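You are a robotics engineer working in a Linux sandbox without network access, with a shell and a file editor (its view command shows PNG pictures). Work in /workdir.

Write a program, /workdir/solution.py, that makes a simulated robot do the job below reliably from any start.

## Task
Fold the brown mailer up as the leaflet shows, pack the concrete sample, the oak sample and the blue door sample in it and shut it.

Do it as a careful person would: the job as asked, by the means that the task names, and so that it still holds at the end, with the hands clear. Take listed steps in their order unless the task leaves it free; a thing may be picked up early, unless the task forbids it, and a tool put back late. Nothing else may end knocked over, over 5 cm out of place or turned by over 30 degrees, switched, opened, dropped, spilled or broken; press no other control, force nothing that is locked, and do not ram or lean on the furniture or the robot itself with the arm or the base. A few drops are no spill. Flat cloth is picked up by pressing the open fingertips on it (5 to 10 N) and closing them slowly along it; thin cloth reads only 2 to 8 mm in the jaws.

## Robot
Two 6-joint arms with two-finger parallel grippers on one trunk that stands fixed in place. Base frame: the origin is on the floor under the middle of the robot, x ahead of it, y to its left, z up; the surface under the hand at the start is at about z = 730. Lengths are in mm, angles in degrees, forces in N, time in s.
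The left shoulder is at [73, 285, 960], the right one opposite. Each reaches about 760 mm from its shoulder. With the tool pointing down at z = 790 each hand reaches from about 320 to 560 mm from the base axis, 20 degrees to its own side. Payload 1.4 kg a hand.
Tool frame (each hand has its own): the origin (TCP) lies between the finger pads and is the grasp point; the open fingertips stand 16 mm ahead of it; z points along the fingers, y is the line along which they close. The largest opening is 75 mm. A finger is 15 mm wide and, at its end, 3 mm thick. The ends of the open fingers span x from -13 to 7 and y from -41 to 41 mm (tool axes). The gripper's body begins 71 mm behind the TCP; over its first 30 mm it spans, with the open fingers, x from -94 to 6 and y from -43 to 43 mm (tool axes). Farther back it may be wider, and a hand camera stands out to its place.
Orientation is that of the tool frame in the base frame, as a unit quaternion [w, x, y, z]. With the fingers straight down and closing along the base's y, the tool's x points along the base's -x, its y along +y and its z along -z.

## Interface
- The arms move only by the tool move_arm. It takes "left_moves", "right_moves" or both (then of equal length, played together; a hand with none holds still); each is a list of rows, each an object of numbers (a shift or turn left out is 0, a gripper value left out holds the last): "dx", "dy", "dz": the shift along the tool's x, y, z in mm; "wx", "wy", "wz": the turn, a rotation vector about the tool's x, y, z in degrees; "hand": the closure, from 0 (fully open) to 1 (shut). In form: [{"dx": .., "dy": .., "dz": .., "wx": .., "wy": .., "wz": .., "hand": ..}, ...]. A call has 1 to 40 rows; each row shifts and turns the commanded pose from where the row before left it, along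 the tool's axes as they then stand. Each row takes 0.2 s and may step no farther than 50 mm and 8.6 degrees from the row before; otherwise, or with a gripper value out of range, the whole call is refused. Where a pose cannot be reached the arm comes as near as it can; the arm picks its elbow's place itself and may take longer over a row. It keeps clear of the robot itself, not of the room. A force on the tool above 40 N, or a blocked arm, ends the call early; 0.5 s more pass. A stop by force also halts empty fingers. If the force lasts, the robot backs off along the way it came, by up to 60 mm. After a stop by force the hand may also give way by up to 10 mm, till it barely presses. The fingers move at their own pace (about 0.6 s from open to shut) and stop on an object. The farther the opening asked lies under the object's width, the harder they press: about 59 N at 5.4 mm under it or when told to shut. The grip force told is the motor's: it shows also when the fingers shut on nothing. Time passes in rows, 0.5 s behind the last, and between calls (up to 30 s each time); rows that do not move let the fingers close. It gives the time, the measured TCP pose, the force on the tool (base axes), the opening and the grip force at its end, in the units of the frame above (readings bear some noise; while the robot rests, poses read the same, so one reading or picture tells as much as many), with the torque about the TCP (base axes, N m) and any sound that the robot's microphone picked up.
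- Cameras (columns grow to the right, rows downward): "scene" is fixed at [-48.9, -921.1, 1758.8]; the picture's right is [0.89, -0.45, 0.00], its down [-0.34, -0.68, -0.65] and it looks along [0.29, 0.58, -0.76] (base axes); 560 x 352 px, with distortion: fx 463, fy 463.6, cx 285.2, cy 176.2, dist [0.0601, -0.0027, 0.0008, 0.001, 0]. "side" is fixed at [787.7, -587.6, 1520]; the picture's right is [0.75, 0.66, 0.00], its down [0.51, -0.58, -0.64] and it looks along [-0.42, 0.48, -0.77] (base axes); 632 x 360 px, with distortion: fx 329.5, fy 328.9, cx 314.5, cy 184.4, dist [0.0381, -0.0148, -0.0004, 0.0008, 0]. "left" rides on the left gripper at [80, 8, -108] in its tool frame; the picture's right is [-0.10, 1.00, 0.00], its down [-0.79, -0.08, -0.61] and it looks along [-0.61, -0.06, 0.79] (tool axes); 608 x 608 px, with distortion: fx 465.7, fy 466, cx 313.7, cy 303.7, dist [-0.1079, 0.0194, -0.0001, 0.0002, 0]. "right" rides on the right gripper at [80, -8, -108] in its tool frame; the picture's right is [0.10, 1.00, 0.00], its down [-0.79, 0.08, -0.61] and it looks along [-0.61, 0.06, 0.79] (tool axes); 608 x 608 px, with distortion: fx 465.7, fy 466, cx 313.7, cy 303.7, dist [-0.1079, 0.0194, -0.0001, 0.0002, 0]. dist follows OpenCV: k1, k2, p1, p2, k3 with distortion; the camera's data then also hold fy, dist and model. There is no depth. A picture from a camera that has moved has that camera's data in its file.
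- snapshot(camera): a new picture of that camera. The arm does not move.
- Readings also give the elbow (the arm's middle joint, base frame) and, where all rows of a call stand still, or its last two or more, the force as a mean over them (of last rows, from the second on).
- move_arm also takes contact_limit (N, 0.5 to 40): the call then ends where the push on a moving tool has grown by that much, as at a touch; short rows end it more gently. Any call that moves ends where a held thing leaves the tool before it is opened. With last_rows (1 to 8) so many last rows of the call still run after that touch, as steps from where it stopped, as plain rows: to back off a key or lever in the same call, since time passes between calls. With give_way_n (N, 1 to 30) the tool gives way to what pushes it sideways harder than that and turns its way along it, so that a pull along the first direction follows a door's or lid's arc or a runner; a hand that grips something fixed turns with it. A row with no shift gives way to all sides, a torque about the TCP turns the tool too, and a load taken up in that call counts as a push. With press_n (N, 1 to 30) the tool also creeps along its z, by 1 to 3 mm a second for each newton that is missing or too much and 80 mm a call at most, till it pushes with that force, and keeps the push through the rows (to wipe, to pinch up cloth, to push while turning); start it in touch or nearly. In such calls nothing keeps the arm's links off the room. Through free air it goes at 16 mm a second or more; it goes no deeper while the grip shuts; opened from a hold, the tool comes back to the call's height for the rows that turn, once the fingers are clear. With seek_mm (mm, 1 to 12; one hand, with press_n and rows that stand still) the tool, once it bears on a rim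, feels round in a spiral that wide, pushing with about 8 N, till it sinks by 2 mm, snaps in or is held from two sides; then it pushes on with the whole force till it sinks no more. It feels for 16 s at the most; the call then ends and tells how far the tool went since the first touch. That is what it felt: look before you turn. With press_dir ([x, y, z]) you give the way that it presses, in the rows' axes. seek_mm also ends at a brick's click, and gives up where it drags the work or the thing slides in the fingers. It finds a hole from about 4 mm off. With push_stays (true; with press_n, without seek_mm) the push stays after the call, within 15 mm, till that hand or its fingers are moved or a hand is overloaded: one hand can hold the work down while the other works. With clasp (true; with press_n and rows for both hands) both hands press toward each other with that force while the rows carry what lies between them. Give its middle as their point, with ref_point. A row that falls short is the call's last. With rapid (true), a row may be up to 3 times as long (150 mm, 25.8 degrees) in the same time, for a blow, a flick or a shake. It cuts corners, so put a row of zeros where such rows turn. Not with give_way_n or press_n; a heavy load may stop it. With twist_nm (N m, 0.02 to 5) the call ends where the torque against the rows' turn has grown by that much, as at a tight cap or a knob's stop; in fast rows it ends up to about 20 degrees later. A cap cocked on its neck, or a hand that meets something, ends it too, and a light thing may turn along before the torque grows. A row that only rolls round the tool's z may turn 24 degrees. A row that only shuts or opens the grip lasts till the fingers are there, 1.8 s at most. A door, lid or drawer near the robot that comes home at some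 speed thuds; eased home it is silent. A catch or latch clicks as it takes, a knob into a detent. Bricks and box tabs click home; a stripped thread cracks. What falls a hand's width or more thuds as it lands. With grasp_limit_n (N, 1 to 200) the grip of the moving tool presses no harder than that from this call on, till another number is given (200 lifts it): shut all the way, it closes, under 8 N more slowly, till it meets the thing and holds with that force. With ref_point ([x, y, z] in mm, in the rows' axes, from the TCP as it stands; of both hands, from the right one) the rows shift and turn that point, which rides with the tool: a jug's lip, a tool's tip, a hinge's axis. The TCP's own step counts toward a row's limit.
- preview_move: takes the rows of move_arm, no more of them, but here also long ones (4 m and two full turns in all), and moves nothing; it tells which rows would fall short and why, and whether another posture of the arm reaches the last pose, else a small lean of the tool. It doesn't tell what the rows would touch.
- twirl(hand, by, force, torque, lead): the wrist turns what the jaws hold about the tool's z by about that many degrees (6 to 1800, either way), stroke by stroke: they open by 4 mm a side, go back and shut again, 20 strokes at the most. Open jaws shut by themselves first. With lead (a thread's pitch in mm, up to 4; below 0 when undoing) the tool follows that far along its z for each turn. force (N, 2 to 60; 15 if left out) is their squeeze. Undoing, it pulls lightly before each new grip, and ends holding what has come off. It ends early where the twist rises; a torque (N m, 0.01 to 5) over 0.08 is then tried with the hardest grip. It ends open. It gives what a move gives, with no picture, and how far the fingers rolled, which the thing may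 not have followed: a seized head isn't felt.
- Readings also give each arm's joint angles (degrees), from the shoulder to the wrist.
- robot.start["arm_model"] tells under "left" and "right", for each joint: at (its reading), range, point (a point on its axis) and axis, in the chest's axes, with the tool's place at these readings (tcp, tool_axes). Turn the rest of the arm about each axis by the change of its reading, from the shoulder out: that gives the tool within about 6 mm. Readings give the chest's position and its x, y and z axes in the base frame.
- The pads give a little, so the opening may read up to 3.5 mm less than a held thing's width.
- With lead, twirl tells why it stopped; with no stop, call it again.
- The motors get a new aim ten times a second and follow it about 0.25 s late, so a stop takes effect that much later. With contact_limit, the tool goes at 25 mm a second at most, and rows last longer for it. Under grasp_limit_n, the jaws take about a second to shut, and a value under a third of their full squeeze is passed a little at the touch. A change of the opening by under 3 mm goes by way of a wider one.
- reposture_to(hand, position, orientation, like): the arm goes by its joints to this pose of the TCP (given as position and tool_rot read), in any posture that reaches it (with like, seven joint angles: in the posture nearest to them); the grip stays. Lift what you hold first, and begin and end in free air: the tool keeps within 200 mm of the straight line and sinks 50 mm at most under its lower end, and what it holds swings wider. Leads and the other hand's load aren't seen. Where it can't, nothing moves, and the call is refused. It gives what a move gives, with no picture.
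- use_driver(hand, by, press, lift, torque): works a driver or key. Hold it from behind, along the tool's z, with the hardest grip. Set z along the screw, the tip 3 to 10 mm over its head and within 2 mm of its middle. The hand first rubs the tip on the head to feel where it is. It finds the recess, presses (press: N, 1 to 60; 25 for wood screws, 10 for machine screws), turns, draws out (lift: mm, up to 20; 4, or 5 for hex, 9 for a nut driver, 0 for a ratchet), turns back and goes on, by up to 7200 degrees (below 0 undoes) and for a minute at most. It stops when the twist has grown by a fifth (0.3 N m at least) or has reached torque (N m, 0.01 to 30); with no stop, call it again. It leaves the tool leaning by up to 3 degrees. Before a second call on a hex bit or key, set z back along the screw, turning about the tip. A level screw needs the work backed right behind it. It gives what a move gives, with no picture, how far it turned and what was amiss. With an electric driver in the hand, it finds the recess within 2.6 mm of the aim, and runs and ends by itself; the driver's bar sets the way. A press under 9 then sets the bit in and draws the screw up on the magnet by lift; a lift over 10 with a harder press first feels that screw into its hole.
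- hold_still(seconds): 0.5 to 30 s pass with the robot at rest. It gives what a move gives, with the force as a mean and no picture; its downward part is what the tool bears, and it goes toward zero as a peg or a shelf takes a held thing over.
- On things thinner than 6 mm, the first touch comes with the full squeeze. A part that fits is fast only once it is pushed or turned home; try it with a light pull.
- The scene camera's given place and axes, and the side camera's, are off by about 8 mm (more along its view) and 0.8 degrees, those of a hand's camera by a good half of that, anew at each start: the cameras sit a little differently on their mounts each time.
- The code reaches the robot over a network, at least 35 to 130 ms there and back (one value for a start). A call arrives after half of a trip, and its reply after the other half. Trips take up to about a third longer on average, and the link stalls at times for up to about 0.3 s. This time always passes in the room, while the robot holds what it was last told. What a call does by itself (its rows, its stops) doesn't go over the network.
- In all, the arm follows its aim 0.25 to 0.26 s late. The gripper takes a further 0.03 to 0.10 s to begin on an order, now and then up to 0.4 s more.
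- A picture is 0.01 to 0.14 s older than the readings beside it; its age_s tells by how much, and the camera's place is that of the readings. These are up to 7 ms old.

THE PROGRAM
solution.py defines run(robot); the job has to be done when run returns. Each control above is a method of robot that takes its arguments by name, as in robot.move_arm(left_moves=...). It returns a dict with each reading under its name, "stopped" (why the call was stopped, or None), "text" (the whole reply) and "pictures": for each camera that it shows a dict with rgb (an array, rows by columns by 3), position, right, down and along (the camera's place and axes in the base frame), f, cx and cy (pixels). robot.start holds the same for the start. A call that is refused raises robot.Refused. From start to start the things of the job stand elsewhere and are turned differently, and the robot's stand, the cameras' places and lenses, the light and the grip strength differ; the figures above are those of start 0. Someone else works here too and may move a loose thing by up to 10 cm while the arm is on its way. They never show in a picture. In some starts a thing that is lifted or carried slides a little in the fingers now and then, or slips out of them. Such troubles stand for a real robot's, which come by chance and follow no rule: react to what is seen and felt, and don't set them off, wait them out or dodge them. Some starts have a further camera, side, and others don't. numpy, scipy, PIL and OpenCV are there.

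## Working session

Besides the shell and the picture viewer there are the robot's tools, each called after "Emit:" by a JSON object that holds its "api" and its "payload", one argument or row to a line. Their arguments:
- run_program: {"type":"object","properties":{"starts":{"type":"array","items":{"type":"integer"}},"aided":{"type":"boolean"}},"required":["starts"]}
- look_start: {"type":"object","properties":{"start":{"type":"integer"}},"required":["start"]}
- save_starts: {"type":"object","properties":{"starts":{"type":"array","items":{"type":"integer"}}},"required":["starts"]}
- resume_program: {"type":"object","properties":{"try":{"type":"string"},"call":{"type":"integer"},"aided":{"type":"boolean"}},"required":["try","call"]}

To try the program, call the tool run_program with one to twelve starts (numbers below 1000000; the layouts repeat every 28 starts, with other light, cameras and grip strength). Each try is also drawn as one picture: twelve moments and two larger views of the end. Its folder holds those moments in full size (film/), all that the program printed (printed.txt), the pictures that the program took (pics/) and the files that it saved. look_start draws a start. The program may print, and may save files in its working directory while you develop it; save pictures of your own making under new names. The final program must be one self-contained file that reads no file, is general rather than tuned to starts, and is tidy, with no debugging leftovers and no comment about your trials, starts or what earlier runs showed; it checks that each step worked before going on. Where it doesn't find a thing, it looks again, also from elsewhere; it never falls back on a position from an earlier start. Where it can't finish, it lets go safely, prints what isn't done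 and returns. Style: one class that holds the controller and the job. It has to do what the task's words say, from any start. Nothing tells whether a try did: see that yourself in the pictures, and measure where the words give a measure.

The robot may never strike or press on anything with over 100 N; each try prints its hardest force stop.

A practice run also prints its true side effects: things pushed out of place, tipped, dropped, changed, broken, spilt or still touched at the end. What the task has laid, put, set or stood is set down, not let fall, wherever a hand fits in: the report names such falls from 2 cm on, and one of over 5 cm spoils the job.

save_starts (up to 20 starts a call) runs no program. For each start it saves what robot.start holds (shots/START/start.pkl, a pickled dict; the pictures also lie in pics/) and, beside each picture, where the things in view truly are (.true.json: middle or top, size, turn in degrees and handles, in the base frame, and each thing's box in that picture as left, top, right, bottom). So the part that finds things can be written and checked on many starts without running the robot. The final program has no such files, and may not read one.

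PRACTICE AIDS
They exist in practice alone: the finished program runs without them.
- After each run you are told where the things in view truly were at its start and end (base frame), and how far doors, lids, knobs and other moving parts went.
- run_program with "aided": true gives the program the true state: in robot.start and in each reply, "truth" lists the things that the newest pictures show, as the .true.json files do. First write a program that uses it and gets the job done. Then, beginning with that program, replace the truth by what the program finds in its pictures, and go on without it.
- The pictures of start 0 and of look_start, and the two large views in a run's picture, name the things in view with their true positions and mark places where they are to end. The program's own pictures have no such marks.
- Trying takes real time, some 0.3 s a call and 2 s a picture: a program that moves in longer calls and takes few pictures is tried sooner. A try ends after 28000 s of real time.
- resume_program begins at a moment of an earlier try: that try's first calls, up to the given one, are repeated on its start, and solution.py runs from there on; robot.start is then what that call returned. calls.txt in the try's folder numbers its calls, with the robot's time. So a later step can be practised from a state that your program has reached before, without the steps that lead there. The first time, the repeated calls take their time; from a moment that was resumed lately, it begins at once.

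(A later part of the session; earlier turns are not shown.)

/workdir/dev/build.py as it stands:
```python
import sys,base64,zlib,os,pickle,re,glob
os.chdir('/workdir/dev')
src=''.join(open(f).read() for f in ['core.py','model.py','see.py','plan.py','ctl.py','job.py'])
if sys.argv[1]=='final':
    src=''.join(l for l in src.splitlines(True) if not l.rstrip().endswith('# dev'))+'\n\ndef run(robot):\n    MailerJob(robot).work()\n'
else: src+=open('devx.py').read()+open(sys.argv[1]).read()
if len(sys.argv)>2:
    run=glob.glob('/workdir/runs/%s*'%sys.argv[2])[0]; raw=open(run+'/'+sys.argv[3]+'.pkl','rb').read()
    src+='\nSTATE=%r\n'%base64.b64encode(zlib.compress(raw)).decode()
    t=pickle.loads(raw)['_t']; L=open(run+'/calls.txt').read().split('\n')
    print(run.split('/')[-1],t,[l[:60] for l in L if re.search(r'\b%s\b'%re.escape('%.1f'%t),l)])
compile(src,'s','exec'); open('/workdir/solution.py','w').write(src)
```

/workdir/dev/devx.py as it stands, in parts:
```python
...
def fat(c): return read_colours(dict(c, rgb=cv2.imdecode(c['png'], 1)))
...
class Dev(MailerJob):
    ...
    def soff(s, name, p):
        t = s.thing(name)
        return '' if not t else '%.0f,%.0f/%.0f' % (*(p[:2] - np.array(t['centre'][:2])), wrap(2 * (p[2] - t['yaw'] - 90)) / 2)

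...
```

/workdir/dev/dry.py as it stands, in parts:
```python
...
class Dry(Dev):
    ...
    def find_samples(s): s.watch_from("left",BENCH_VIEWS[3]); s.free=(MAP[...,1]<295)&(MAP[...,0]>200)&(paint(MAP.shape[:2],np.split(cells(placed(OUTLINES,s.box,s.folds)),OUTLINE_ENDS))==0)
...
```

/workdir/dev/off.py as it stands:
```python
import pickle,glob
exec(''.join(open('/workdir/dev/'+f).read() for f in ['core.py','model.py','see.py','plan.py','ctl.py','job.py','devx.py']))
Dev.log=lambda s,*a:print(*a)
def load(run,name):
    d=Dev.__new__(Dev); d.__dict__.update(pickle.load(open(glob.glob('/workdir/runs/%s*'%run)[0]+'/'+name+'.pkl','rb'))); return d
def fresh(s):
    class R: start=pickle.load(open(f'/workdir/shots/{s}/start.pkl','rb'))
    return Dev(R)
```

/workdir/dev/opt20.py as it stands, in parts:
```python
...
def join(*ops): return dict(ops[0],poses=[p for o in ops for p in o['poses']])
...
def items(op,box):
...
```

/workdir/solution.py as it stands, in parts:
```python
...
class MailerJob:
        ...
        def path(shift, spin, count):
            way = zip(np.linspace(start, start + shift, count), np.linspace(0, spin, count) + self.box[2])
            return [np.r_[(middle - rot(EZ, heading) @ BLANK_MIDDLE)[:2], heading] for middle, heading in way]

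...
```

```bash
cd /workdir/dev; (timeout 400 python dry.py 25 3 2>&1 | tail -6 | cut -c1-200); cat > c.py <<'EOF'
exec(open('off.py').read())
import time
for run,mark in (('090_start216','right'),('090_start164','left'),('090_start104','right')):
    d=load(run,mark)
    fs=sorted(glob.glob('/workdir/runs/%s/samples*.pkl'%run))
    f=fs[-1] if '104' not in run else [x for x in fs if '1186' in x or '1185' in x][0]
    p=pickle.load(open(f,'rb')); cams=[fat(c) for c in p['cams']]
    d.box,d.folds,d.things=p['box'],p['folds'],p['things']
    it=iter(cams+cams[-1:]*3); d.view_from=lambda h,v:next(it)
    d.keep_samples=lambda cams,found:print(*['| %s %s %s' % (n, d.soff(n, f[0][0]) if f else '', ' '.join('%.2f' % x[1] for x in f)) for n, f in found.items()])
    t=time.time()
    try: d.find_samples(); print(run,d.samples,round(time.time()-t,1))
    except Setback as e: print(run,e)
EOF
python c.py 2>&1 | cut -c1-220; python build.py final; awk 'length>120' /workdir/solution.py | wc -l
```

```text
start 25
aside blue [454.  40.  11.] 56 (0, 28, 0) [456. 210. -13.] aside oak [318.  38. -32.] 30 (0, 14, 0) [552. 190. -13.] s3/21 s19/19 s17/17 The mailer is folded, packed and shut.
789 s sim 9 s cpu
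start 3
aside blue [530. 110.  33.] 43 (0, 28, 0) [360. 210. -17.] aside concrete [453. 296. 268.] 16 (180, 28, 0) [ 456.  210. -193.] aside oak [617. 293. -86.] 10 (180, 14, -9) [ 576.  180. -193.] s8/8 s28/
811 s sim 10 s cpu
Traceback (most recent call last):
  File "/workdir/dev/c.py", line 12, in <module>
    try: d.find_samples(); print(run,d.samples,round(time.time()-t,1))
         ~~~~~~~~~~~~~~^^
  File "<string>", line 1546, in find_samples
ValueError: operands could not be broadcast together with shapes (306,248) (290,220) 
0
```

```bash
cd /workdir/dev; sed -i 's/^    it=iter/    d.occupied=np.pad(d.occupied,((16,0),(28,0)),constant_values=False)\n    it=iter/' c.py; python c.py 2>&1 | cut -c1-220
```

```text
| concrete 2,0/-0 0.95 0.19 0.18 0.00 0.00 | oak 2,2/1 0.88 0.25 0.24 0.24 0.06 | blue 2,2/-0 0.87
090_start216 {'concrete': array([ -97.5, -622. ,   72.8]), 'oak': array([  61., -700.,   90.]), 'blue': array([ 168.5, -688. ,  106.5])} 4.1
| concrete 8,1/-1 0.42 0.41 0.27 0.21 0.18 | oak 1,-2/-1 0.69 0.36 0.18 0.16 0.16 | blue 2,0/1 0.36
| concrete 8,1/-1 0.42 0.39 0.30 0.27 0.16 | oak 1,-2/-1 0.79 0.20 0.19 0.17 0.12 | blue 2,-0/1 0.37
| concrete 8,1/-1 0.42 0.39 0.30 0.27 0.16 | oak 1,-2/-1 0.79 0.20 0.19 0.17 0.12 | blue 2,-0/1 0.37
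The concrete sample lies on or under another one.
The blue sample lies on or under another one.
090_start164 {'concrete': array([377.5, 226. ,  -6. ]), 'oak': array([551., 193., 168.]), 'blue': array([361.5, 213.5, 165. ])} 9.2
| concrete 3,-10/1 0.85 0.18 0.18 0.11 0.10 | oak 2,2/0 0.35 0.24 0.24 0.22 0.04 | blue 2,1/-0 0.86 0.34
| concrete 3,-10/1 0.85 0.18 0.16 0.13 0.10 | oak 2,2/0 0.35 0.24 0.13 0.10 0.04 | blue 2,1/-0 0.86 0.34
| concrete 3,-10/1 0.85 0.20 0.16 0.13 0.04 | oak 2,2/0 0.35 0.24 0.13 0.10 0.04 | blue 2,1/-0 0.86 0.34
The oak sample lies on or under another one.
090_start104 {'concrete': array([  51. , -691. ,   62.2]), 'oak': array([  60. , -700.5,   90. ]), 'blue': array([ 169. , -680. ,  105.8])} 13.6
```

```bash
cd /workdir/dev; python build.py final; cp ../solution.py final_d.py; for f in core model see plan ctl job; do cp $f.py ${f}_v11.py; done; grep -c -E "# dev|pickle|truth|open\(" ../solution.py; tail -8 ../solution.py; python -c "import sys; sys.path.insert(0,'/workdir'); import solution"
```

```text
0
                with suppress(Setback):
                    self.park()
                return
        print("The mailer is folded, packed and shut.")


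def run(robot):
    MailerJob(robot).work()
```

Emit:
{"api": "run_program", "payload": {
  "starts": [165,166,167,168,169,170,171,172,173,174,175,244]
}}

```text
start 165: the program ran to its end; ended at 1142 s after 640 calls; force stops 0; side effects: none; picture: runs/091_start165/film.png
truly, at the start (base frame, mm): brown mailer middle [409.0, -272.0, 731.0], turned -156.0 degrees; concrete sample middle [289.0, 223.0, 738.0], turned 34.0 degrees; brown mailer inside top [410.0, -276.0, 733.0], turned -156.0 degrees; oak sample middle [318.0, 38.0, 738.0], turned -122.0 degrees; blue door sample middle [454.0, 40.0, 738.0], turned -79.0 degrees; brown mailer right front ear middle [253.0, -236.0, 731.0], turned to -0.0 degrees (shut 90.0, open 0.0); brown mailer right outer wall middle [281.0, -329.0, 731.0], turned to -0.0 degrees (shut 90.0, open 0.0); brown mailer front wall middle [369.0, -183.0, 731.0], turned to 0.0 degrees (shut 90.0, open 0.0); brown mailer right wall top middle [244.0, -346.0, 731.0], turned to 0.0 degrees (shut 90.0, open 0.0); brown mailer right inner wall middle [208.0, -361.0, 731.0], turned to 0.0 degrees (shut 90.0, open 0.0); brown mailer right back ear middle [331.0, -413.0, 731.0], turned to 0.0 degrees (shut 90.0, open 0.0); brown mailer back wall middle [448.0, -362.0, 731.0], turned to -0.0 degrees (shut 90.0, open 0.0); brown mailer left front ear middle [486.0, -132.0, 731.0], turned to -0.0 degrees (shut 90.0, open 0.0); brown mailer left outer wall middle [536.0, -216.0, 731.0], turned to 0.0 degrees (shut 90.0, open 0.0); brown mailer right lid wing middle [378.0, -499.0, 731.0], turned to 0.0 degrees (shut 90.0, open 0.0); spout bush middle [250.0, 375.0, 747.0], turned -90.0 degrees
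truly, at the end (base frame, mm): brown mailer middle [391.0, -35.0, 731.0], turned -91.0 degrees; concrete sample middle [389.0, -95.0, 741.0], turned 93.0 degrees; brown mailer inside top [395.0, -36.0, 733.0], turned -91.0 degrees; oak sample middle [394.0, 24.0, 741.0], turned -95.0 degrees; blue door sample middle [390.0, -36.0, 741.0], turned -91.0 degrees; brown mailer left wall top middle [392.0, 65.0, 805.0], turned to 82.3 degrees (shut 90.0, open 0.0); brown mailer left front ear middle [356.0, 65.0, 768.0], turned to 89.5 degrees (shut 90.0, open 0.0); brown mailer left lid wing middle [393.0, 56.0, 775.0], turned to 90.6 degrees (shut 90.0, open 0.0); brown mailer left outer wall middle [392.0, 68.0, 768.0], turned to 89.7 degrees (shut 90.0, open 0.0); brown mailer left inner wall middle [392.0, 61.0, 769.0], turned to 97.1 degrees (shut 90.0, open 0.0); brown mailer right wall top middle [390.0, -136.0, 805.0], turned to 82.5 degrees (shut 90.0, open 0.0); brown mailer lid middle [391.0, -35.0, 802.0], turned to 91.2 degrees (shut 90.0, open 0.0); brown mailer left back ear middle [425.0, 64.0, 766.0], turned to 89.6 degrees (shut 90.0, open 0.0); brown mailer front wall middle [327.0, -35.0, 768.0], turned to 86.6 degrees (shut 90.0, open 0.0); brown mailer right front ear middle [354.0, -135.0, 768.0], turned to 89.5 degrees (shut 90.0, open 0.0); brown mailer tuck flap middle [332.0, -35.0, 767.0], turned to 88.4 degrees (shut 90.0, open 0.0)
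truly, parts that move: brown mailer right front ear turns from 90 (shut) to 0 (open) degrees: -0 at the start, -21.8 to 148.9 on the way, 89.5 at the end; brown mailer right outer wall turns from 90 (shut) to 0 (open) degrees: -0 at the start, -0.1 to 90.3 on the way, 89.7 at the end; brown mailer front wall turns from 90 (shut) to 0 (open) degrees: 0 at the start, 0 to 144.5 on the way, 86.6 at the end; brown mailer right wall top turns from 90 (shut) to 0 (open) degrees: 0 at the start, 0 to 96.2 on the way, 82.5 at the end; brown mailer right inner wall turns from 90 (shut) to 0 (open) degrees: 0 at the start, 0 to 111.2 on the way, 96.9 at the end; brown mailer right back ear turns from 90 (shut) to 0 (open) degrees: 0 at the start, -1.2 to 155.1 on the way, 89.6 at the end; brown mailer back wall turns from 90 (shut) to 0 (open) degrees: -0 at the start, -1.7 to 91.1 on the way, 91 at the end; brown mailer left front ear turns from 90 (shut) to 0 (open) degrees: -0 at the start, -21.8 to 150.4 on the way, 89.5 at the end
While I tried to lift the front wall's edge: a pose was out of reach
The mailer is folded, packed and shut.

start 166: the program ran to its end; ended at 1107 s after 642 calls; force stops 1, the hardest at 40 N; side effects: none; picture: runs/091_start166/film.png
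truly, at the start (base frame, mm): brown mailer middle [552.0, -143.0, 731.0], turned 121.0 degrees; concrete sample middle [390.0, 152.0, 738.0], turned 87.0 degrees; brown mailer inside top [548.0, -145.0, 733.0], turned 121.0 degrees; oak sample middle [463.0, 336.0, 738.0], turned 80.0 degrees; blue door sample middle [572.0, 264.0, 738.0], turned 74.0 degrees; brown mailer right lid wing middle [324.0, -139.0, 731.0], turned to 0.0 degrees (shut 90.0, open 0.0); brown mailer right back ear middle [404.0, -82.0, 731.0], turned to 0.0 degrees (shut 90.0, open 0.0); brown mailer right wall top middle [460.0, 12.0, 731.0], turned to 0.0 degrees (shut 90.0, open 0.0); brown mailer right outer wall middle [481.0, -22.0, 731.0], turned to 0.0 degrees (shut 90.0, open 0.0); brown mailer right inner wall middle [440.0, 46.0, 731.0], turned to 0.0 degrees (shut 90.0, open 0.0); brown mailer lid middle [385.0, -242.0, 731.0], turned to 0.0 degrees (shut 90.0, open 0.0); brown mailer back wall middle [467.0, -193.0, 731.0], turned to -0.0 degrees (shut 90.0, open 0.0); brown mailer tuck flap middle [305.0, -289.0, 731.0], turned to -0.0 degrees (shut 90.0, open 0.0); spout bush middle [350.0, 425.0, 747.0], turned -90.0 degrees; brown mailer right front ear middle [570.0, 16.0, 731.0], turned to -0.0 degrees (shut 90.0, open 0.0); spout trim ring middle [420.0, 425.0, 736.0], turned -90.0 degrees
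truly, at the end (base frame, mm): brown mailer middle [394.0, -43.0, 731.0], turned -90.0 degrees; concrete sample middle [388.0, -103.0, 741.0], turned 93.0 degrees; oak sample middle [392.0, 18.0, 741.0], turned 85.0 degrees; blue door sample middle [386.0, -43.0, 741.0], turned 90.0 degrees; brown mailer left wall top middle [393.0, 57.0, 805.0], turned to 82.1 degrees (shut 90.0, open 0.0); brown mailer left front ear middle [357.0, 57.0, 768.0], turned to 89.5 degrees (shut 90.0, open 0.0); brown mailer right wall top middle [395.0, -143.0, 805.0], turned to 86.3 degrees (shut 90.0, open 0.0); brown mailer left lid wing middle [395.0, 49.0, 775.0], turned to 90.5 degrees (shut 90.0, open 0.0); brown mailer left outer wall middle [393.0, 61.0, 768.0], turned to 89.7 degrees (shut 90.0, open 0.0); brown mailer left inner wall middle [393.0, 54.0, 769.0], turned to 97.3 degrees (shut 90.0, open 0.0); brown mailer lid middle [394.0, -43.0, 802.0], turned to 91.2 degrees (shut 90.0, open 0.0); brown mailer right front ear middle [359.0, -143.0, 768.0], turned to 89.5 degrees (shut 90.0, open 0.0); brown mailer left back ear middle [427.0, 58.0, 766.0], turned to 89.6 degrees (shut 90.0, open 0.0); brown mailer front wall middle [330.0, -43.0, 768.0], turned to 86.5 degrees (shut 90.0, open 0.0); brown mailer tuck flap middle [335.0, -43.0, 767.0], turned to 88.4 degrees (shut 90.0, open 0.0); brown mailer right outer wall middle [395.0, -146.0, 768.0], turned to 89.6 degrees (shut 90.0, open 0.0)
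truly, parts that move: brown mailer right lid wing turns from 90 (shut) to 0 (open) degrees: 0 at the start, 0 to 172 on the way, 90.2 at the end; brown mailer right back ear turns from 90 (shut) to 0 (open) degrees: 0 at the start, -1.3 to 153.9 on the way, 89.6 at the end; brown mailer right wall top turns from 90 (shut) to 0 (open) degrees: 0 at the start, -0.3 to 98.4 on the way, 86.3 at the end; brown mailer right outer wall turns from 90 (shut) to 0 (open) degrees: 0 at the start, -0.6 to 90.3 on the way, 89.6 at the end; brown mailer right inner wall turns from 90 (shut) to 0 (open) degrees: 0 at the start, 0 to 111.1 on the way, 93.1 at the end; brown mailer lid turns from 90 (shut) to 0 (open) degrees: 0 at the start, -20.3 to 91.2 on the way, 91.2 at the end; brown mailer back wall turns from 90 (shut) to 0 (open) degrees: -0 at the start, -0 to 91.1 on the way, 91 at the end; brown mailer tuck flap turns from 90 (shut) to 0 (open) degrees: -0 at the start, -0 to 123.4 on the way, 88.4 at the end
While I tried to move the mailer: stopped in row 10 (right hand): the force on the tool passed its limit at 40 N (the readings are from after the stop); the commanded pose is now the measured one
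The finger slipped off a flap's edge.
The finger slipped off a flap's edge.
While I tried to pack the samples: stopped in row 7 (left hand): the held thing left the tool; the commanded pose is now the measured one
The mailer is folded, packed and shut.

start 167: the program ran to its end; ended at 1058 s after 605 calls; force stops 1, the hardest at 40 N; side effects: none; picture: runs/091_start167/film.png
truly, at the start (base frame, mm): brown mailer middle [351.0, -55.0, 731.0], turned -109.0 degrees; concrete sample middle [277.0, 188.0, 738.0], turned 74.0 degrees; brown mailer inside top [355.0, -57.0, 733.0], turned -109.0 degrees; oak sample middle [433.0, 278.0, 738.0], turned 119.0 degrees; blue door sample middle [617.0, 131.0, 738.0], turned 152.0 degrees; brown mailer front wall middle [259.0, -24.0, 731.0], turned to 0.0 degrees (shut 90.0, open 0.0); brown mailer right outer wall middle [306.0, -188.0, 731.0], turned to -0.0 degrees (shut 90.0, open 0.0); brown mailer right front ear middle [219.0, -145.0, 731.0], turned to -0.0 degrees (shut 90.0, open 0.0); brown mailer back wall middle [444.0, -87.0, 731.0], turned to -0.0 degrees (shut 90.0, open 0.0); brown mailer right wall top middle [294.0, -226.0, 731.0], turned to 0.0 degrees (shut 90.0, open 0.0); brown mailer left inner wall middle [422.0, 152.0, 731.0], turned to 0.0 degrees (shut 90.0, open 0.0); brown mailer right back ear middle [402.0, -207.0, 731.0], turned to 0.0 degrees (shut 90.0, open 0.0); brown mailer left wall top middle [409.0, 115.0, 731.0], turned to 0.0 degrees (shut 90.0, open 0.0); brown mailer left front ear middle [301.0, 97.0, 731.0], turned to -0.0 degrees (shut 90.0, open 0.0); brown mailer left outer wall middle [396.0, 77.0, 731.0], turned to 0.0 degrees (shut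 90.0, open 0.0); brown mailer right inner wall middle [281.0, -263.0, 731.0], turned to 0.0 degrees (shut 90.0, open 0.0)
truly, at the end (base frame, mm): brown mailer middle [390.0, -40.0, 731.0], turned -91.0 degrees; concrete sample middle [388.0, -100.0, 741.0], turned 94.0 degrees; oak sample middle [392.0, 22.0, 741.0], turned 85.0 degrees; blue door sample middle [389.0, -40.0, 741.0], turned 89.0 degrees; brown mailer left wall top middle [392.0, 60.0, 805.0], turned to 85.5 degrees (shut 90.0, open 0.0); brown mailer left front ear middle [356.0, 61.0, 768.0], turned to 89.5 degrees (shut 90.0, open 0.0); brown mailer left lid wing middle [393.0, 52.0, 775.0], turned to 90.1 degrees (shut 90.0, open 0.0); brown mailer right wall top middle [388.0, -140.0, 805.0], turned to 85.3 degrees (shut 90.0, open 0.0); brown mailer left outer wall middle [392.0, 64.0, 768.0], turned to 89.6 degrees (shut 90.0, open 0.0); brown mailer left inner wall middle [392.0, 57.0, 769.0], turned to 93.9 degrees (shut 90.0, open 0.0); brown mailer lid middle [390.0, -40.0, 802.0], turned to 91.2 degrees (shut 90.0, open 0.0); brown mailer left back ear middle [425.0, 60.0, 766.0], turned to 89.6 degrees (shut 90.0, open 0.0); brown mailer front wall middle [326.0, -38.0, 768.0], turned to 86.6 degrees (shut 90.0, open 0.0); brown mailer right front ear middle [352.0, -139.0, 768.0], turned to 89.5 degrees (shut 90.0, open 0.0); brown mailer tuck flap middle [331.0, -39.0, 767.0], turned to 88.4 degrees (shut 90.0, open 0.0); brown mailer right outer wall middle [388.0, -143.0, 768.0], turned to 89.6 degrees (shut 90.0, open 0.0)
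truly, parts that move: brown mailer front wall turns from 90 (shut) to 0 (open) degrees: 0 at the start, -0.1 to 145.8 on the way, 86.6 at the end; brown mailer right outer wall turns from 90 (shut) to 0 (open) degrees: -0 at the start, -0.1 to 90.4 on the way, 89.6 at the end; brown mailer right front ear turns from 90 (shut) to 0 (open) degrees: -0 at the start, -25.3 to 152.5 on the way, 89.5 at the end; brown mailer back wall turns from 90 (shut) to 0 (open) degrees: -0 at the start, -0.1 to 91.1 on the way, 91 at the end; brown mailer right wall top turns from 90 (shut) to 0 (open) degrees: 0 at the start, -0.1 to 96.3 on the way, 85.3 at the end; brown mailer left inner wall turns from 90 (shut) to 0 (open) degrees: 0 at the start, 0 to 108.6 on the way, 93.9 at the end; brown mailer right back ear turns from 90 (shut) to 0 (open) degrees: 0 at the start, -1.2 to 156 on the way, 89.6 at the end; brown mailer left wall top turns from 90 (shut) to 0 (open) degrees: 0 at the start, -0.9 to 98.5 on the way, 85.5 at the end
While I tried to move the mailer: stopped in row 25 (left hand): the force on the tool passed its limit at 40 N (the readings are from after the stop); the commanded pose is now the measured one
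The mailer is folded, packed and shut.

start 168: the program ran to its end; ended at 1111 s after 627 calls; force stops 1, the hardest at 40 N; side effects: none; picture: runs/091_start168/film.png
truly, at the start (base frame, mm): brown mailer middle [299.0, -319.0, 731.0], turned -90.0 degrees; concrete sample middle [238.0, 81.0, 738.0], turned -58.0 degrees; brown mailer inside top [303.0, -319.0, 733.0], turned -90.0 degrees; oak sample middle [533.0, 192.0, 738.0], turned 119.0 degrees; blue door sample middle [241.0, -21.0, 738.0], turned -65.0 degrees; brown mailer back wall middle [397.0, -320.0, 731.0], turned to -0.0 degrees (shut 90.0, open 0.0); brown mailer right outer wall middle [299.0, -459.0, 731.0], turned to 0.0 degrees (shut 90.0, open 0.0); brown mailer left inner wall middle [299.0, -100.0, 731.0], turned to 0.0 degrees (shut 90.0, open 0.0); brown mailer front wall middle [201.0, -319.0, 731.0], turned to 0.0 degrees (shut 90.0, open 0.0); brown mailer right back ear middle [395.0, -447.0, 731.0], turned to 0.0 degrees (shut 90.0, open 0.0); brown mailer right front ear middle [202.0, -447.0, 731.0], turned to -0.0 degrees (shut 90.0, open 0.0); brown mailer right wall top middle [299.0, -499.0, 731.0], turned to 0.0 degrees (shut 90.0, open 0.0); brown mailer left wall top middle [299.0, -140.0, 731.0], turned to 0.0 degrees (shut 90.0, open 0.0); brown mailer left outer wall middle [299.0, -179.0, 731.0], turned to 0.0 degrees (shut 90.0, open 0.0); brown mailer left back ear middle [395.0, -192.0, 731.0], turned to 0.0 degrees (shut 90.0, open 0.0); brown mailer lid middle [493.0, -320.0, 731.0], turned to -0.0 degrees (shut 90.0, open 0.0)
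truly, at the end (base frame, mm): brown mailer middle [393.0, -48.0, 731.0], turned -90.0 degrees; concrete sample middle [385.0, -109.0, 741.0], turned 89.0 degrees; brown mailer inside top [397.0, -48.0, 733.0], turned -90.0 degrees; oak sample middle [393.0, 16.0, 741.0], turned 84.0 degrees; blue door sample middle [392.0, -50.0, 741.0], turned 90.0 degrees; brown mailer left wall top middle [394.0, 53.0, 805.0], turned to 83.0 degrees (shut 90.0, open 0.0); brown mailer left front ear middle [358.0, 53.0, 768.0], turned to 89.5 degrees (shut 90.0, open 0.0); brown mailer left lid wing middle [395.0, 45.0, 775.0], turned to 89.2 degrees (shut 90.0, open 0.0); brown mailer right wall top middle [393.0, -148.0, 805.0], turned to 86.6 degrees (shut 90.0, open 0.0); brown mailer left outer wall middle [394.0, 56.0, 768.0], turned to 89.7 degrees (shut 90.0, open 0.0); brown mailer left inner wall middle [394.0, 49.0, 769.0], turned to 96.4 degrees (shut 90.0, open 0.0); brown mailer lid middle [394.0, -48.0, 802.0], turned to 91.2 degrees (shut 90.0, open 0.0); swivel spout middle [409.0, 387.0, 842.0], turned 50.0 degrees; brown mailer left back ear middle [427.0, 52.0, 766.0], turned to 89.6 degrees (shut 90.0, open 0.0); brown mailer right front ear middle [357.0, -148.0, 768.0], turned to 89.5 degrees (shut 90.0, open 0.0); brown mailer front wall middle [330.0, -47.0, 768.0], turned to 86.7 degrees (shut 90.0, open 0.0)
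truly, parts that move: brown mailer back wall turns from 90 (shut) to 0 (open) degrees: -0 at the start, -0.1 to 91.1 on the way, 91 at the end; brown mailer right outer wall turns from 90 (shut) to 0 (open) degrees: 0 at the start, -0.1 to 90.4 on the way, 89.6 at the end; brown mailer left inner wall turns from 90 (shut) to 0 (open) degrees: 0 at the start, -0.2 to 111.4 on the way, 96.4 at the end; brown mailer front wall turns from 90 (shut) to 0 (open) degrees: 0 at the start, 0 to 147.3 on the way, 86.7 at the end; brown mailer right back ear turns from 90 (shut) to 0 (open) degrees: 0 at the start, -1.2 to 153.5 on the way, 89.6 at the end; brown mailer right front ear turns from 90 (shut) to 0 (open) degrees: -0 at the start, -27.9 to 153 on the way, 89.5 at the end; brown mailer right wall top turns from 90 (shut) to 0 (open) degrees: 0 at the start, 0 to 97.7 on the way, 86.6 at the end; brown mailer left wall top turns from 90 (shut) to 0 (open) degrees: 0 at the start, -0.9 to 98.1 on the way, 83 at the end
While I tried to move the mailer: stopped in row 20 (left hand): the force on the tool passed its limit at 40 N (the readings are from after the stop); the commanded pose is now the measured one
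The mailer is folded, packed and shut.

start 169: the program ran to its end; ended at 1147 s after 673 calls; force stops 0; side effects: none; picture: runs/091_start169/film.png
truly, at the start (base frame, mm): brown mailer middle [300.0, -241.0, 731.0], turned -83.0 degrees; concrete sample middle [301.0, 103.0, 738.0], turned 117.0 degrees; brown mailer inside top [304.0, -241.0, 733.0], turned -83.0 degrees; oak sample middle [421.0, 29.0, 738.0], turned 101.0 degrees; blue door sample middle [414.0, 224.0, 738.0], turned 171.0 degrees; brown mailer back wall middle [398.0, -229.0, 731.0], turned to 0.0 degrees (shut 90.0, open 0.0); brown mailer front wall middle [203.0, -253.0, 731.0], turned to -0.0 degrees (shut 90.0, open 0.0); brown mailer left outer wall middle [283.0, -102.0, 731.0], turned to 0.0 degrees (shut 90.0, open 0.0); brown mailer left back ear middle [381.0, -103.0, 731.0], turned to 0.0 degrees (shut 90.0, open 0.0); brown mailer left inner wall middle [274.0, -24.0, 731.0], turned to 0.0 degrees (shut 90.0, open 0.0); brown mailer right outer wall middle [318.0, -380.0, 731.0], turned to 0.0 degrees (shut 90.0, open 0.0); brown mailer right back ear middle [412.0, -356.0, 731.0], turned to 0.0 degrees (shut 90.0, open 0.0); brown mailer left front ear middle [189.0, -126.0, 731.0], turned to 0.0 degrees (shut 90.0, open 0.0); brown mailer left wall top middle [278.0, -63.0, 731.0], turned to 0.0 degrees (shut 90.0, open 0.0); brown mailer lid middle [493.0, -217.0, 731.0], turned to 0.0 degrees (shut 90.0, open 0.0); brown mailer right front ear middle [220.0, -380.0, 731.0], turned to 0.0 degrees (shut 90.0, open 0.0)
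truly, at the end (base frame, mm): brown mailer middle [392.0, -45.0, 731.0], turned -91.0 degrees; concrete sample middle [400.0, -103.0, 741.0], turned 94.0 degrees; brown mailer inside top [396.0, -45.0, 733.0], turned -91.0 degrees; oak sample middle [390.0, 17.0, 741.0], turned 85.0 degrees; brown mailer left wall top middle [394.0, 55.0, 805.0], turned to 82.3 degrees (shut 90.0, open 0.0); brown mailer left front ear middle [358.0, 55.0, 768.0], turned to 89.5 degrees (shut 90.0, open 0.0); brown mailer right wall top middle [391.0, -146.0, 805.0], turned to 83.9 degrees (shut 90.0, open 0.0); brown mailer left lid wing middle [395.0, 46.0, 775.0], turned to 90.7 degrees (shut 90.0, open 0.0); brown mailer left outer wall middle [394.0, 58.0, 768.0], turned to 89.7 degrees (shut 90.0, open 0.0); brown mailer left inner wall middle [394.0, 51.0, 769.0], turned to 97.1 degrees (shut 90.0, open 0.0); brown mailer lid middle [393.0, -45.0, 802.0], turned to 91.2 degrees (shut 90.0, open 0.0); brown mailer left back ear middle [427.0, 54.0, 766.0], turned to 89.6 degrees (shut 90.0, open 0.0); brown mailer right front ear middle [355.0, -145.0, 768.0], turned to 89.5 degrees (shut 90.0, open 0.0); brown mailer front wall middle [329.0, -44.0, 768.0], turned to 86.6 degrees (shut 90.0, open 0.0); brown mailer tuck flap middle [333.0, -45.0, 767.0], turned to 88.4 degrees (shut 90.0, open 0.0); brown mailer right outer wall middle [391.0, -149.0, 768.0], turned to 89.7 degrees (shut 90.0, open 0.0)
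truly, parts that move: brown mailer back wall turns from 90 (shut) to 0 (open) degrees: 0 at the start, 0 to 91.1 on the way, 91 at the end; brown mailer front wall turns from 90 (shut) to 0 (open) degrees: -0 at the start, -0 to 147.1 on the way, 86.6 at the end; brown mailer left outer wall turns from 90 (shut) to 0 (open) degrees: 0 at the start, -0.1 to 90.3 on the way, 89.7 at the end; brown mailer left back ear turns from 90 (shut) to 0 (open) degrees: 0 at the start, -3.7 to 155.4 on the way, 89.6 at the end; brown mailer left inner wall turns from 90 (shut) to 0 (open) degrees: 0 at the start, -0.1 to 112.3 on the way, 97.1 at the end; brown mailer right outer wall turns from 90 (shut) to 0 (open) degrees: 0 at the start, -0.1 to 90.4 on the way, 89.7 at the end; brown mailer right back ear turns from 90 (shut) to 0 (open) degrees: 0 at the start, -1.2 to 153.9 on the way, 89.6 at the end; brown mailer left front ear turns from 90 (shut) to 0 (open) degrees: 0 at the start, -27.9 to 148 on the way, 89.5 at the end
The finger slipped off a flap's edge.
The mailer is folded, packed and shut.

start 170: the program ran to its end; ended at 1102 s after 636 calls; force stops 0; side effects: none; picture: runs/091_start170/film.png
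truly, at the start (base frame, mm): brown mailer middle [371.0, -163.0, 731.0], turned -134.0 degrees; concrete sample middle [338.0, 134.0, 738.0], turned -70.0 degrees; brown mailer inside top [374.0, -166.0, 733.0], turned -134.0 degrees; oak sample middle [457.0, 250.0, 738.0], turned 119.0 degrees; blue door sample middle [453.0, 146.0, 738.0], turned -57.0 degrees; brown mailer front wall middle [300.0, -95.0, 731.0], turned to 0.0 degrees (shut 90.0, open 0.0); brown mailer right front ear middle [213.0, -188.0, 731.0], turned to -0.0 degrees (shut 90.0, open 0.0); brown mailer left front ear middle [390.0, -4.0, 731.0], turned to -0.0 degrees (shut 90.0, open 0.0); brown mailer right outer wall middle [274.0, -264.0, 731.0], turned to -0.0 degrees (shut 90.0, open 0.0); brown mailer left outer wall middle [468.0, -62.0, 731.0], turned to 0.0 degrees (shut 90.0, open 0.0); brown mailer back wall middle [441.0, -231.0, 731.0], turned to -0.0 degrees (shut 90.0, open 0.0); brown mailer right wall top middle [246.0, -293.0, 731.0], turned to 0.0 degrees (shut 90.0, open 0.0); brown mailer left wall top middle [495.0, -33.0, 731.0], turned to 0.0 degrees (shut 90.0, open 0.0); brown mailer right back ear middle [352.0, -322.0, 731.0], turned to 0.0 degrees (shut 90.0, open 0.0); brown mailer left back ear middle [529.0, -138.0, 731.0], turned to 0.0 degrees (shut 90.0, open 0.0); brown mailer right inner wall middle [219.0, -321.0, 731.0], turned to 0.0 degrees (shut 90.0, open 0.0)
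truly, at the end (base frame, mm): brown mailer middle [387.0, -42.0, 731.0], turned -90.0 degrees; concrete sample middle [388.0, -95.0, 741.0], turned -86.0 degrees; brown mailer inside top [391.0, -42.0, 733.0], turned -90.0 degrees; oak sample middle [386.0, 16.0, 741.0], turned 86.0 degrees; blue door sample middle [386.0, -40.0, 741.0], turned -91.0 degrees; brown mailer left wall top middle [388.0, 58.0, 805.0], turned to 81.6 degrees (shut 90.0, open 0.0); brown mailer left front ear middle [351.0, 58.0, 769.0], turned to 89.5 degrees (shut 90.0, open 0.0); brown mailer right wall top middle [387.0, -142.0, 805.0], turned to 83.2 degrees (shut 90.0, open 0.0); brown mailer left lid wing middle [389.0, 50.0, 775.0], turned to 89.2 degrees (shut 90.0, open 0.0); brown mailer left outer wall middle [388.0, 61.0, 768.0], turned to 89.7 degrees (shut 90.0, open 0.0); brown mailer left inner wall middle [388.0, 54.0, 770.0], turned to 97.8 degrees (shut 90.0, open 0.0); brown mailer lid middle [388.0, -42.0, 802.0], turned to 91.2 degrees (shut 90.0, open 0.0); brown mailer left back ear middle [421.0, 58.0, 766.0], turned to 89.6 degrees (shut 90.0, open 0.0); brown mailer right front ear middle [351.0, -142.0, 769.0], turned to 89.5 degrees (shut 90.0, open 0.0); brown mailer front wall middle [323.0, -42.0, 768.0], turned to 85.9 degrees (shut 90.0, open 0.0); brown mailer tuck flap middle [328.0, -42.0, 767.0], turned to 88.4 degrees (shut 90.0, open 0.0)
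truly, parts that move: brown mailer front wall turns from 90 (shut) to 0 (open) degrees: 0 at the start, 0 to 144.2 on the way, 85.9 at the end; brown mailer right front ear turns from 90 (shut) to 0 (open) degrees: -0 at the start, -20.9 to 150 on the way, 89.5 at the end; brown mailer left front ear turns from 90 (shut) to 0 (open) degrees: -0 at the start, -20.9 to 148.6 on the way, 89.5 at the end; brown mailer right outer wall turns from 90 (shut) to 0 (open) degrees: -0 at the start, -0.1 to 90.4 on the way, 89.7 at the end; brown mailer left outer wall turns from 90 (shut) to 0 (open) degrees: 0 at the start, -0.1 to 90.3 on the way, 89.7 at the end; brown mailer back wall turns from 90 (shut) to 0 (open) degrees: -0 at the start, -0 to 91.1 on the way, 91 at the end; brown mailer right wall top turns from 90 (shut) to 0 (open) degrees: 0 at the start, -0.2 to 95.8 on the way, 83.2 at the end; brown mailer left wall top turns from 90 (shut) to 0 (open) degrees: 0 at the start, -0.9 to 95.3 on the way, 81.6 at the end
The finger slipped off a flap's edge.
While I tried to pack the samples: stopped in row 13 (left hand): the held thing left the tool; the commanded pose is now the measured one
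The mailer is folded, packed and shut.

start 171: the program ran to its end; ended at 1113 s after 634 calls; force stops 0; side effects: none; picture: runs/091_start171/film.png
truly, at the start (base frame, mm): brown mailer middle [388.0, -143.0, 731.0], turned -88.0 degrees; concrete sample middle [453.0, 296.0, 738.0], turned 178.0 degrees; brown mailer inside top [392.0, -142.0, 733.0], turned -88.0 degrees; oak sample middle [617.0, 293.0, 738.0], turned -176.0 degrees; blue door sample middle [530.0, 110.0, 738.0], turned -57.0 degrees; soap pump flange middle [370.0, 525.0, 760.0], turned -90.0 degrees; spout bush middle [350.0, 425.0, 747.0], turned -90.0 degrees; brown mailer front wall middle [290.0, -145.0, 731.0], turned to 0.0 degrees (shut 90.0, open 0.0); soap pump middle [440.0, 525.0, 778.0], turned -90.0 degrees; brown mailer left front ear middle [287.0, -18.0, 731.0], turned to -0.0 degrees (shut 90.0, open 0.0); spout trim ring middle [420.0, 425.0, 736.0], turned -90.0 degrees; brown mailer left outer wall middle [383.0, -3.0, 731.0], turned to 0.0 degrees (shut 90.0, open 0.0); swivel spout middle [559.0, 487.0, 842.0], turned 50.0 degrees; brown mailer left wall top middle [382.0, 37.0, 731.0], turned to 0.0 degrees (shut 90.0, open 0.0); brown mailer right front ear middle [295.0, -273.0, 731.0], turned to -0.0 degrees (shut 90.0, open 0.0); brown mailer left inner wall middle [381.0, 77.0, 731.0], turned to 0.0 degrees (shut 90.0, open 0.0)
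truly, at the end (base frame, mm): brown mailer middle [394.0, -44.0, 731.0], turned -90.0 degrees; concrete sample middle [387.0, -103.0, 741.0], turned 91.0 degrees; brown mailer inside top [398.0, -44.0, 733.0], turned -90.0 degrees; oak sample middle [394.0, 16.0, 741.0], turned 84.0 degrees; blue door sample middle [391.0, -44.0, 741.0], turned -90.0 degrees; brown mailer left wall top middle [394.0, 56.0, 805.0], turned to 81.8 degrees (shut 90.0, open 0.0); brown mailer left front ear middle [358.0, 56.0, 768.0], turned to 89.5 degrees (shut 90.0, open 0.0); brown mailer right wall top middle [395.0, -144.0, 805.0], turned to 86.1 degrees (shut 90.0, open 0.0); brown mailer left lid wing middle [395.0, 48.0, 775.0], turned to 89.2 degrees (shut 90.0, open 0.0); brown mailer left outer wall middle [394.0, 60.0, 768.0], turned to 89.7 degrees (shut 90.0, open 0.0); brown mailer left inner wall middle [394.0, 52.0, 769.0], turned to 97.5 degrees (shut 90.0, open 0.0); brown mailer lid middle [394.0, -44.0, 802.0], turned to 91.2 degrees (shut 90.0, open 0.0); brown mailer right front ear middle [359.0, -144.0, 768.0], turned to 89.5 degrees (shut 90.0, open 0.0); brown mailer left back ear middle [427.0, 56.0, 766.0], turned to 89.6 degrees (shut 90.0, open 0.0); brown mailer right outer wall middle [395.0, -147.0, 768.0], turned to 89.6 degrees (shut 90.0, open 0.0); brown mailer right lid wing middle [396.0, -135.0, 775.0], turned to 91.0 degrees (shut 90.0, open 0.0)
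truly, parts that move: brown mailer front wall turns from 90 (shut) to 0 (open) degrees: 0 at the start, -0.1 to 146.5 on the way, 86.4 at the end; brown mailer left front ear turns from 90 (shut) to 0 (open) degrees: -0 at the start, -27.3 to 151.3 on the way, 89.5 at the end; brown mailer left outer wall turns from 90 (shut) to 0 (open) degrees: 0 at the start, -0.1 to 90.3 on the way, 89.7 at the end; brown mailer left wall top turns from 90 (shut) to 0 (open) degrees: 0 at the start, -0.9 to 98.2 on the way, 81.8 at the end; brown mailer right front ear turns from 90 (shut) to 0 (open) degrees: -0 at the start, -27.3 to 151.5 on the way, 89.5 at the end; brown mailer left inner wall turns from 90 (shut) to 0 (open) degrees: 0 at the start, 0 to 112 on the way, 97.5 at the end; brown mailer right wall top turns from 90 (shut) to 0 (open) degrees: 0 at the start, 0 to 98.9 on the way, 86.1 at the end; brown mailer right outer wall turns from 90 (shut) to 0 (open) degrees: -0 at the start, -0.7 to 90.3 on the way, 89.6 at the end
The finger slipped off a flap's edge.
The mailer is folded, packed and shut.

start 172: the program ran to its end; ended at 1110 s after 629 calls; force stops 0; side effects: none; picture: runs/091_start172/film.png
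truly, at the start (base frame, mm): brown mailer middle [307.0, -159.0, 731.0], turned -109.0 degrees; concrete sample middle [397.0, 180.0, 738.0], turned 155.0 degrees; brown mailer inside top [311.0, -161.0, 733.0], turned -109.0 degrees; oak sample middle [273.0, 120.0, 738.0], turned 178.0 degrees; blue door sample middle [256.0, 253.0, 738.0], turned -64.0 degrees; brown mailer left outer wall middle [352.0, -27.0, 731.0], turned to 0.0 degrees (shut 90.0, open 0.0); brown mailer front wall middle [214.0, -128.0, 731.0], turned to 0.0 degrees (shut 90.0, open 0.0); brown mailer left inner wall middle [377.0, 48.0, 731.0], turned to 0.0 degrees (shut 90.0, open 0.0); brown mailer left front ear middle [256.0, -7.0, 731.0], turned to -0.0 degrees (shut 90.0, open 0.0); brown mailer back wall middle [400.0, -191.0, 731.0], turned to -0.0 degrees (shut 90.0, open 0.0); brown mailer left wall top middle [365.0, 11.0, 731.0], turned to 0.0 degrees (shut 90.0, open 0.0); brown mailer left back ear middle [439.0, -70.0, 731.0], turned to 0.0 degrees (shut 90.0, open 0.0); brown mailer right outer wall middle [262.0, -292.0, 731.0], turned to -0.0 degrees (shut 90.0, open 0.0); brown mailer right front ear middle [174.0, -249.0, 731.0], turned to -0.0 degrees (shut 90.0, open 0.0); soap nozzle middle [411.0, 361.0, 742.0], turned 80.0 degrees; brown mailer right back ear middle [357.0, -311.0, 731.0], turned to 0.0 degrees (shut 90.0, open 0.0)
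truly, at the end (base frame, mm): brown mailer middle [392.0, -41.0, 731.0], turned -90.0 degrees; concrete sample middle [392.0, -102.0, 741.0], turned 94.0 degrees; brown mailer inside top [396.0, -41.0, 733.0], turned -90.0 degrees; oak sample middle [387.0, 19.0, 741.0], turned -94.0 degrees; blue door sample middle [391.0, -42.0, 741.0], turned -91.0 degrees; brown mailer left wall top middle [392.0, 59.0, 805.0], turned to 82.4 degrees (shut 90.0, open 0.0); brown mailer left front ear middle [356.0, 59.0, 768.0], turned to 89.5 degrees (shut 90.0, open 0.0); brown mailer left lid wing middle [393.0, 51.0, 775.0], turned to 89.2 degrees (shut 90.0, open 0.0); brown mailer right wall top middle [392.0, -142.0, 805.0], turned to 84.3 degrees (shut 90.0, open 0.0); brown mailer left outer wall middle [392.0, 62.0, 768.0], turned to 89.7 degrees (shut 90.0, open 0.0); brown mailer left inner wall middle [392.0, 55.0, 769.0], turned to 97.0 degrees (shut 90.0, open 0.0); brown mailer lid middle [392.0, -41.0, 802.0], turned to 91.2 degrees (shut 90.0, open 0.0); brown mailer left back ear middle [425.0, 59.0, 766.0], turned to 89.6 degrees (shut 90.0, open 0.0); brown mailer right front ear middle [356.0, -141.0, 768.0], turned to 89.5 degrees (shut 90.0, open 0.0); brown mailer front wall middle [328.0, -41.0, 768.0], turned to 86.7 degrees (shut 90.0, open 0.0); brown mailer tuck flap middle [333.0, -41.0, 767.0], turned to 88.4 degrees (shut 90.0, open 0.0)
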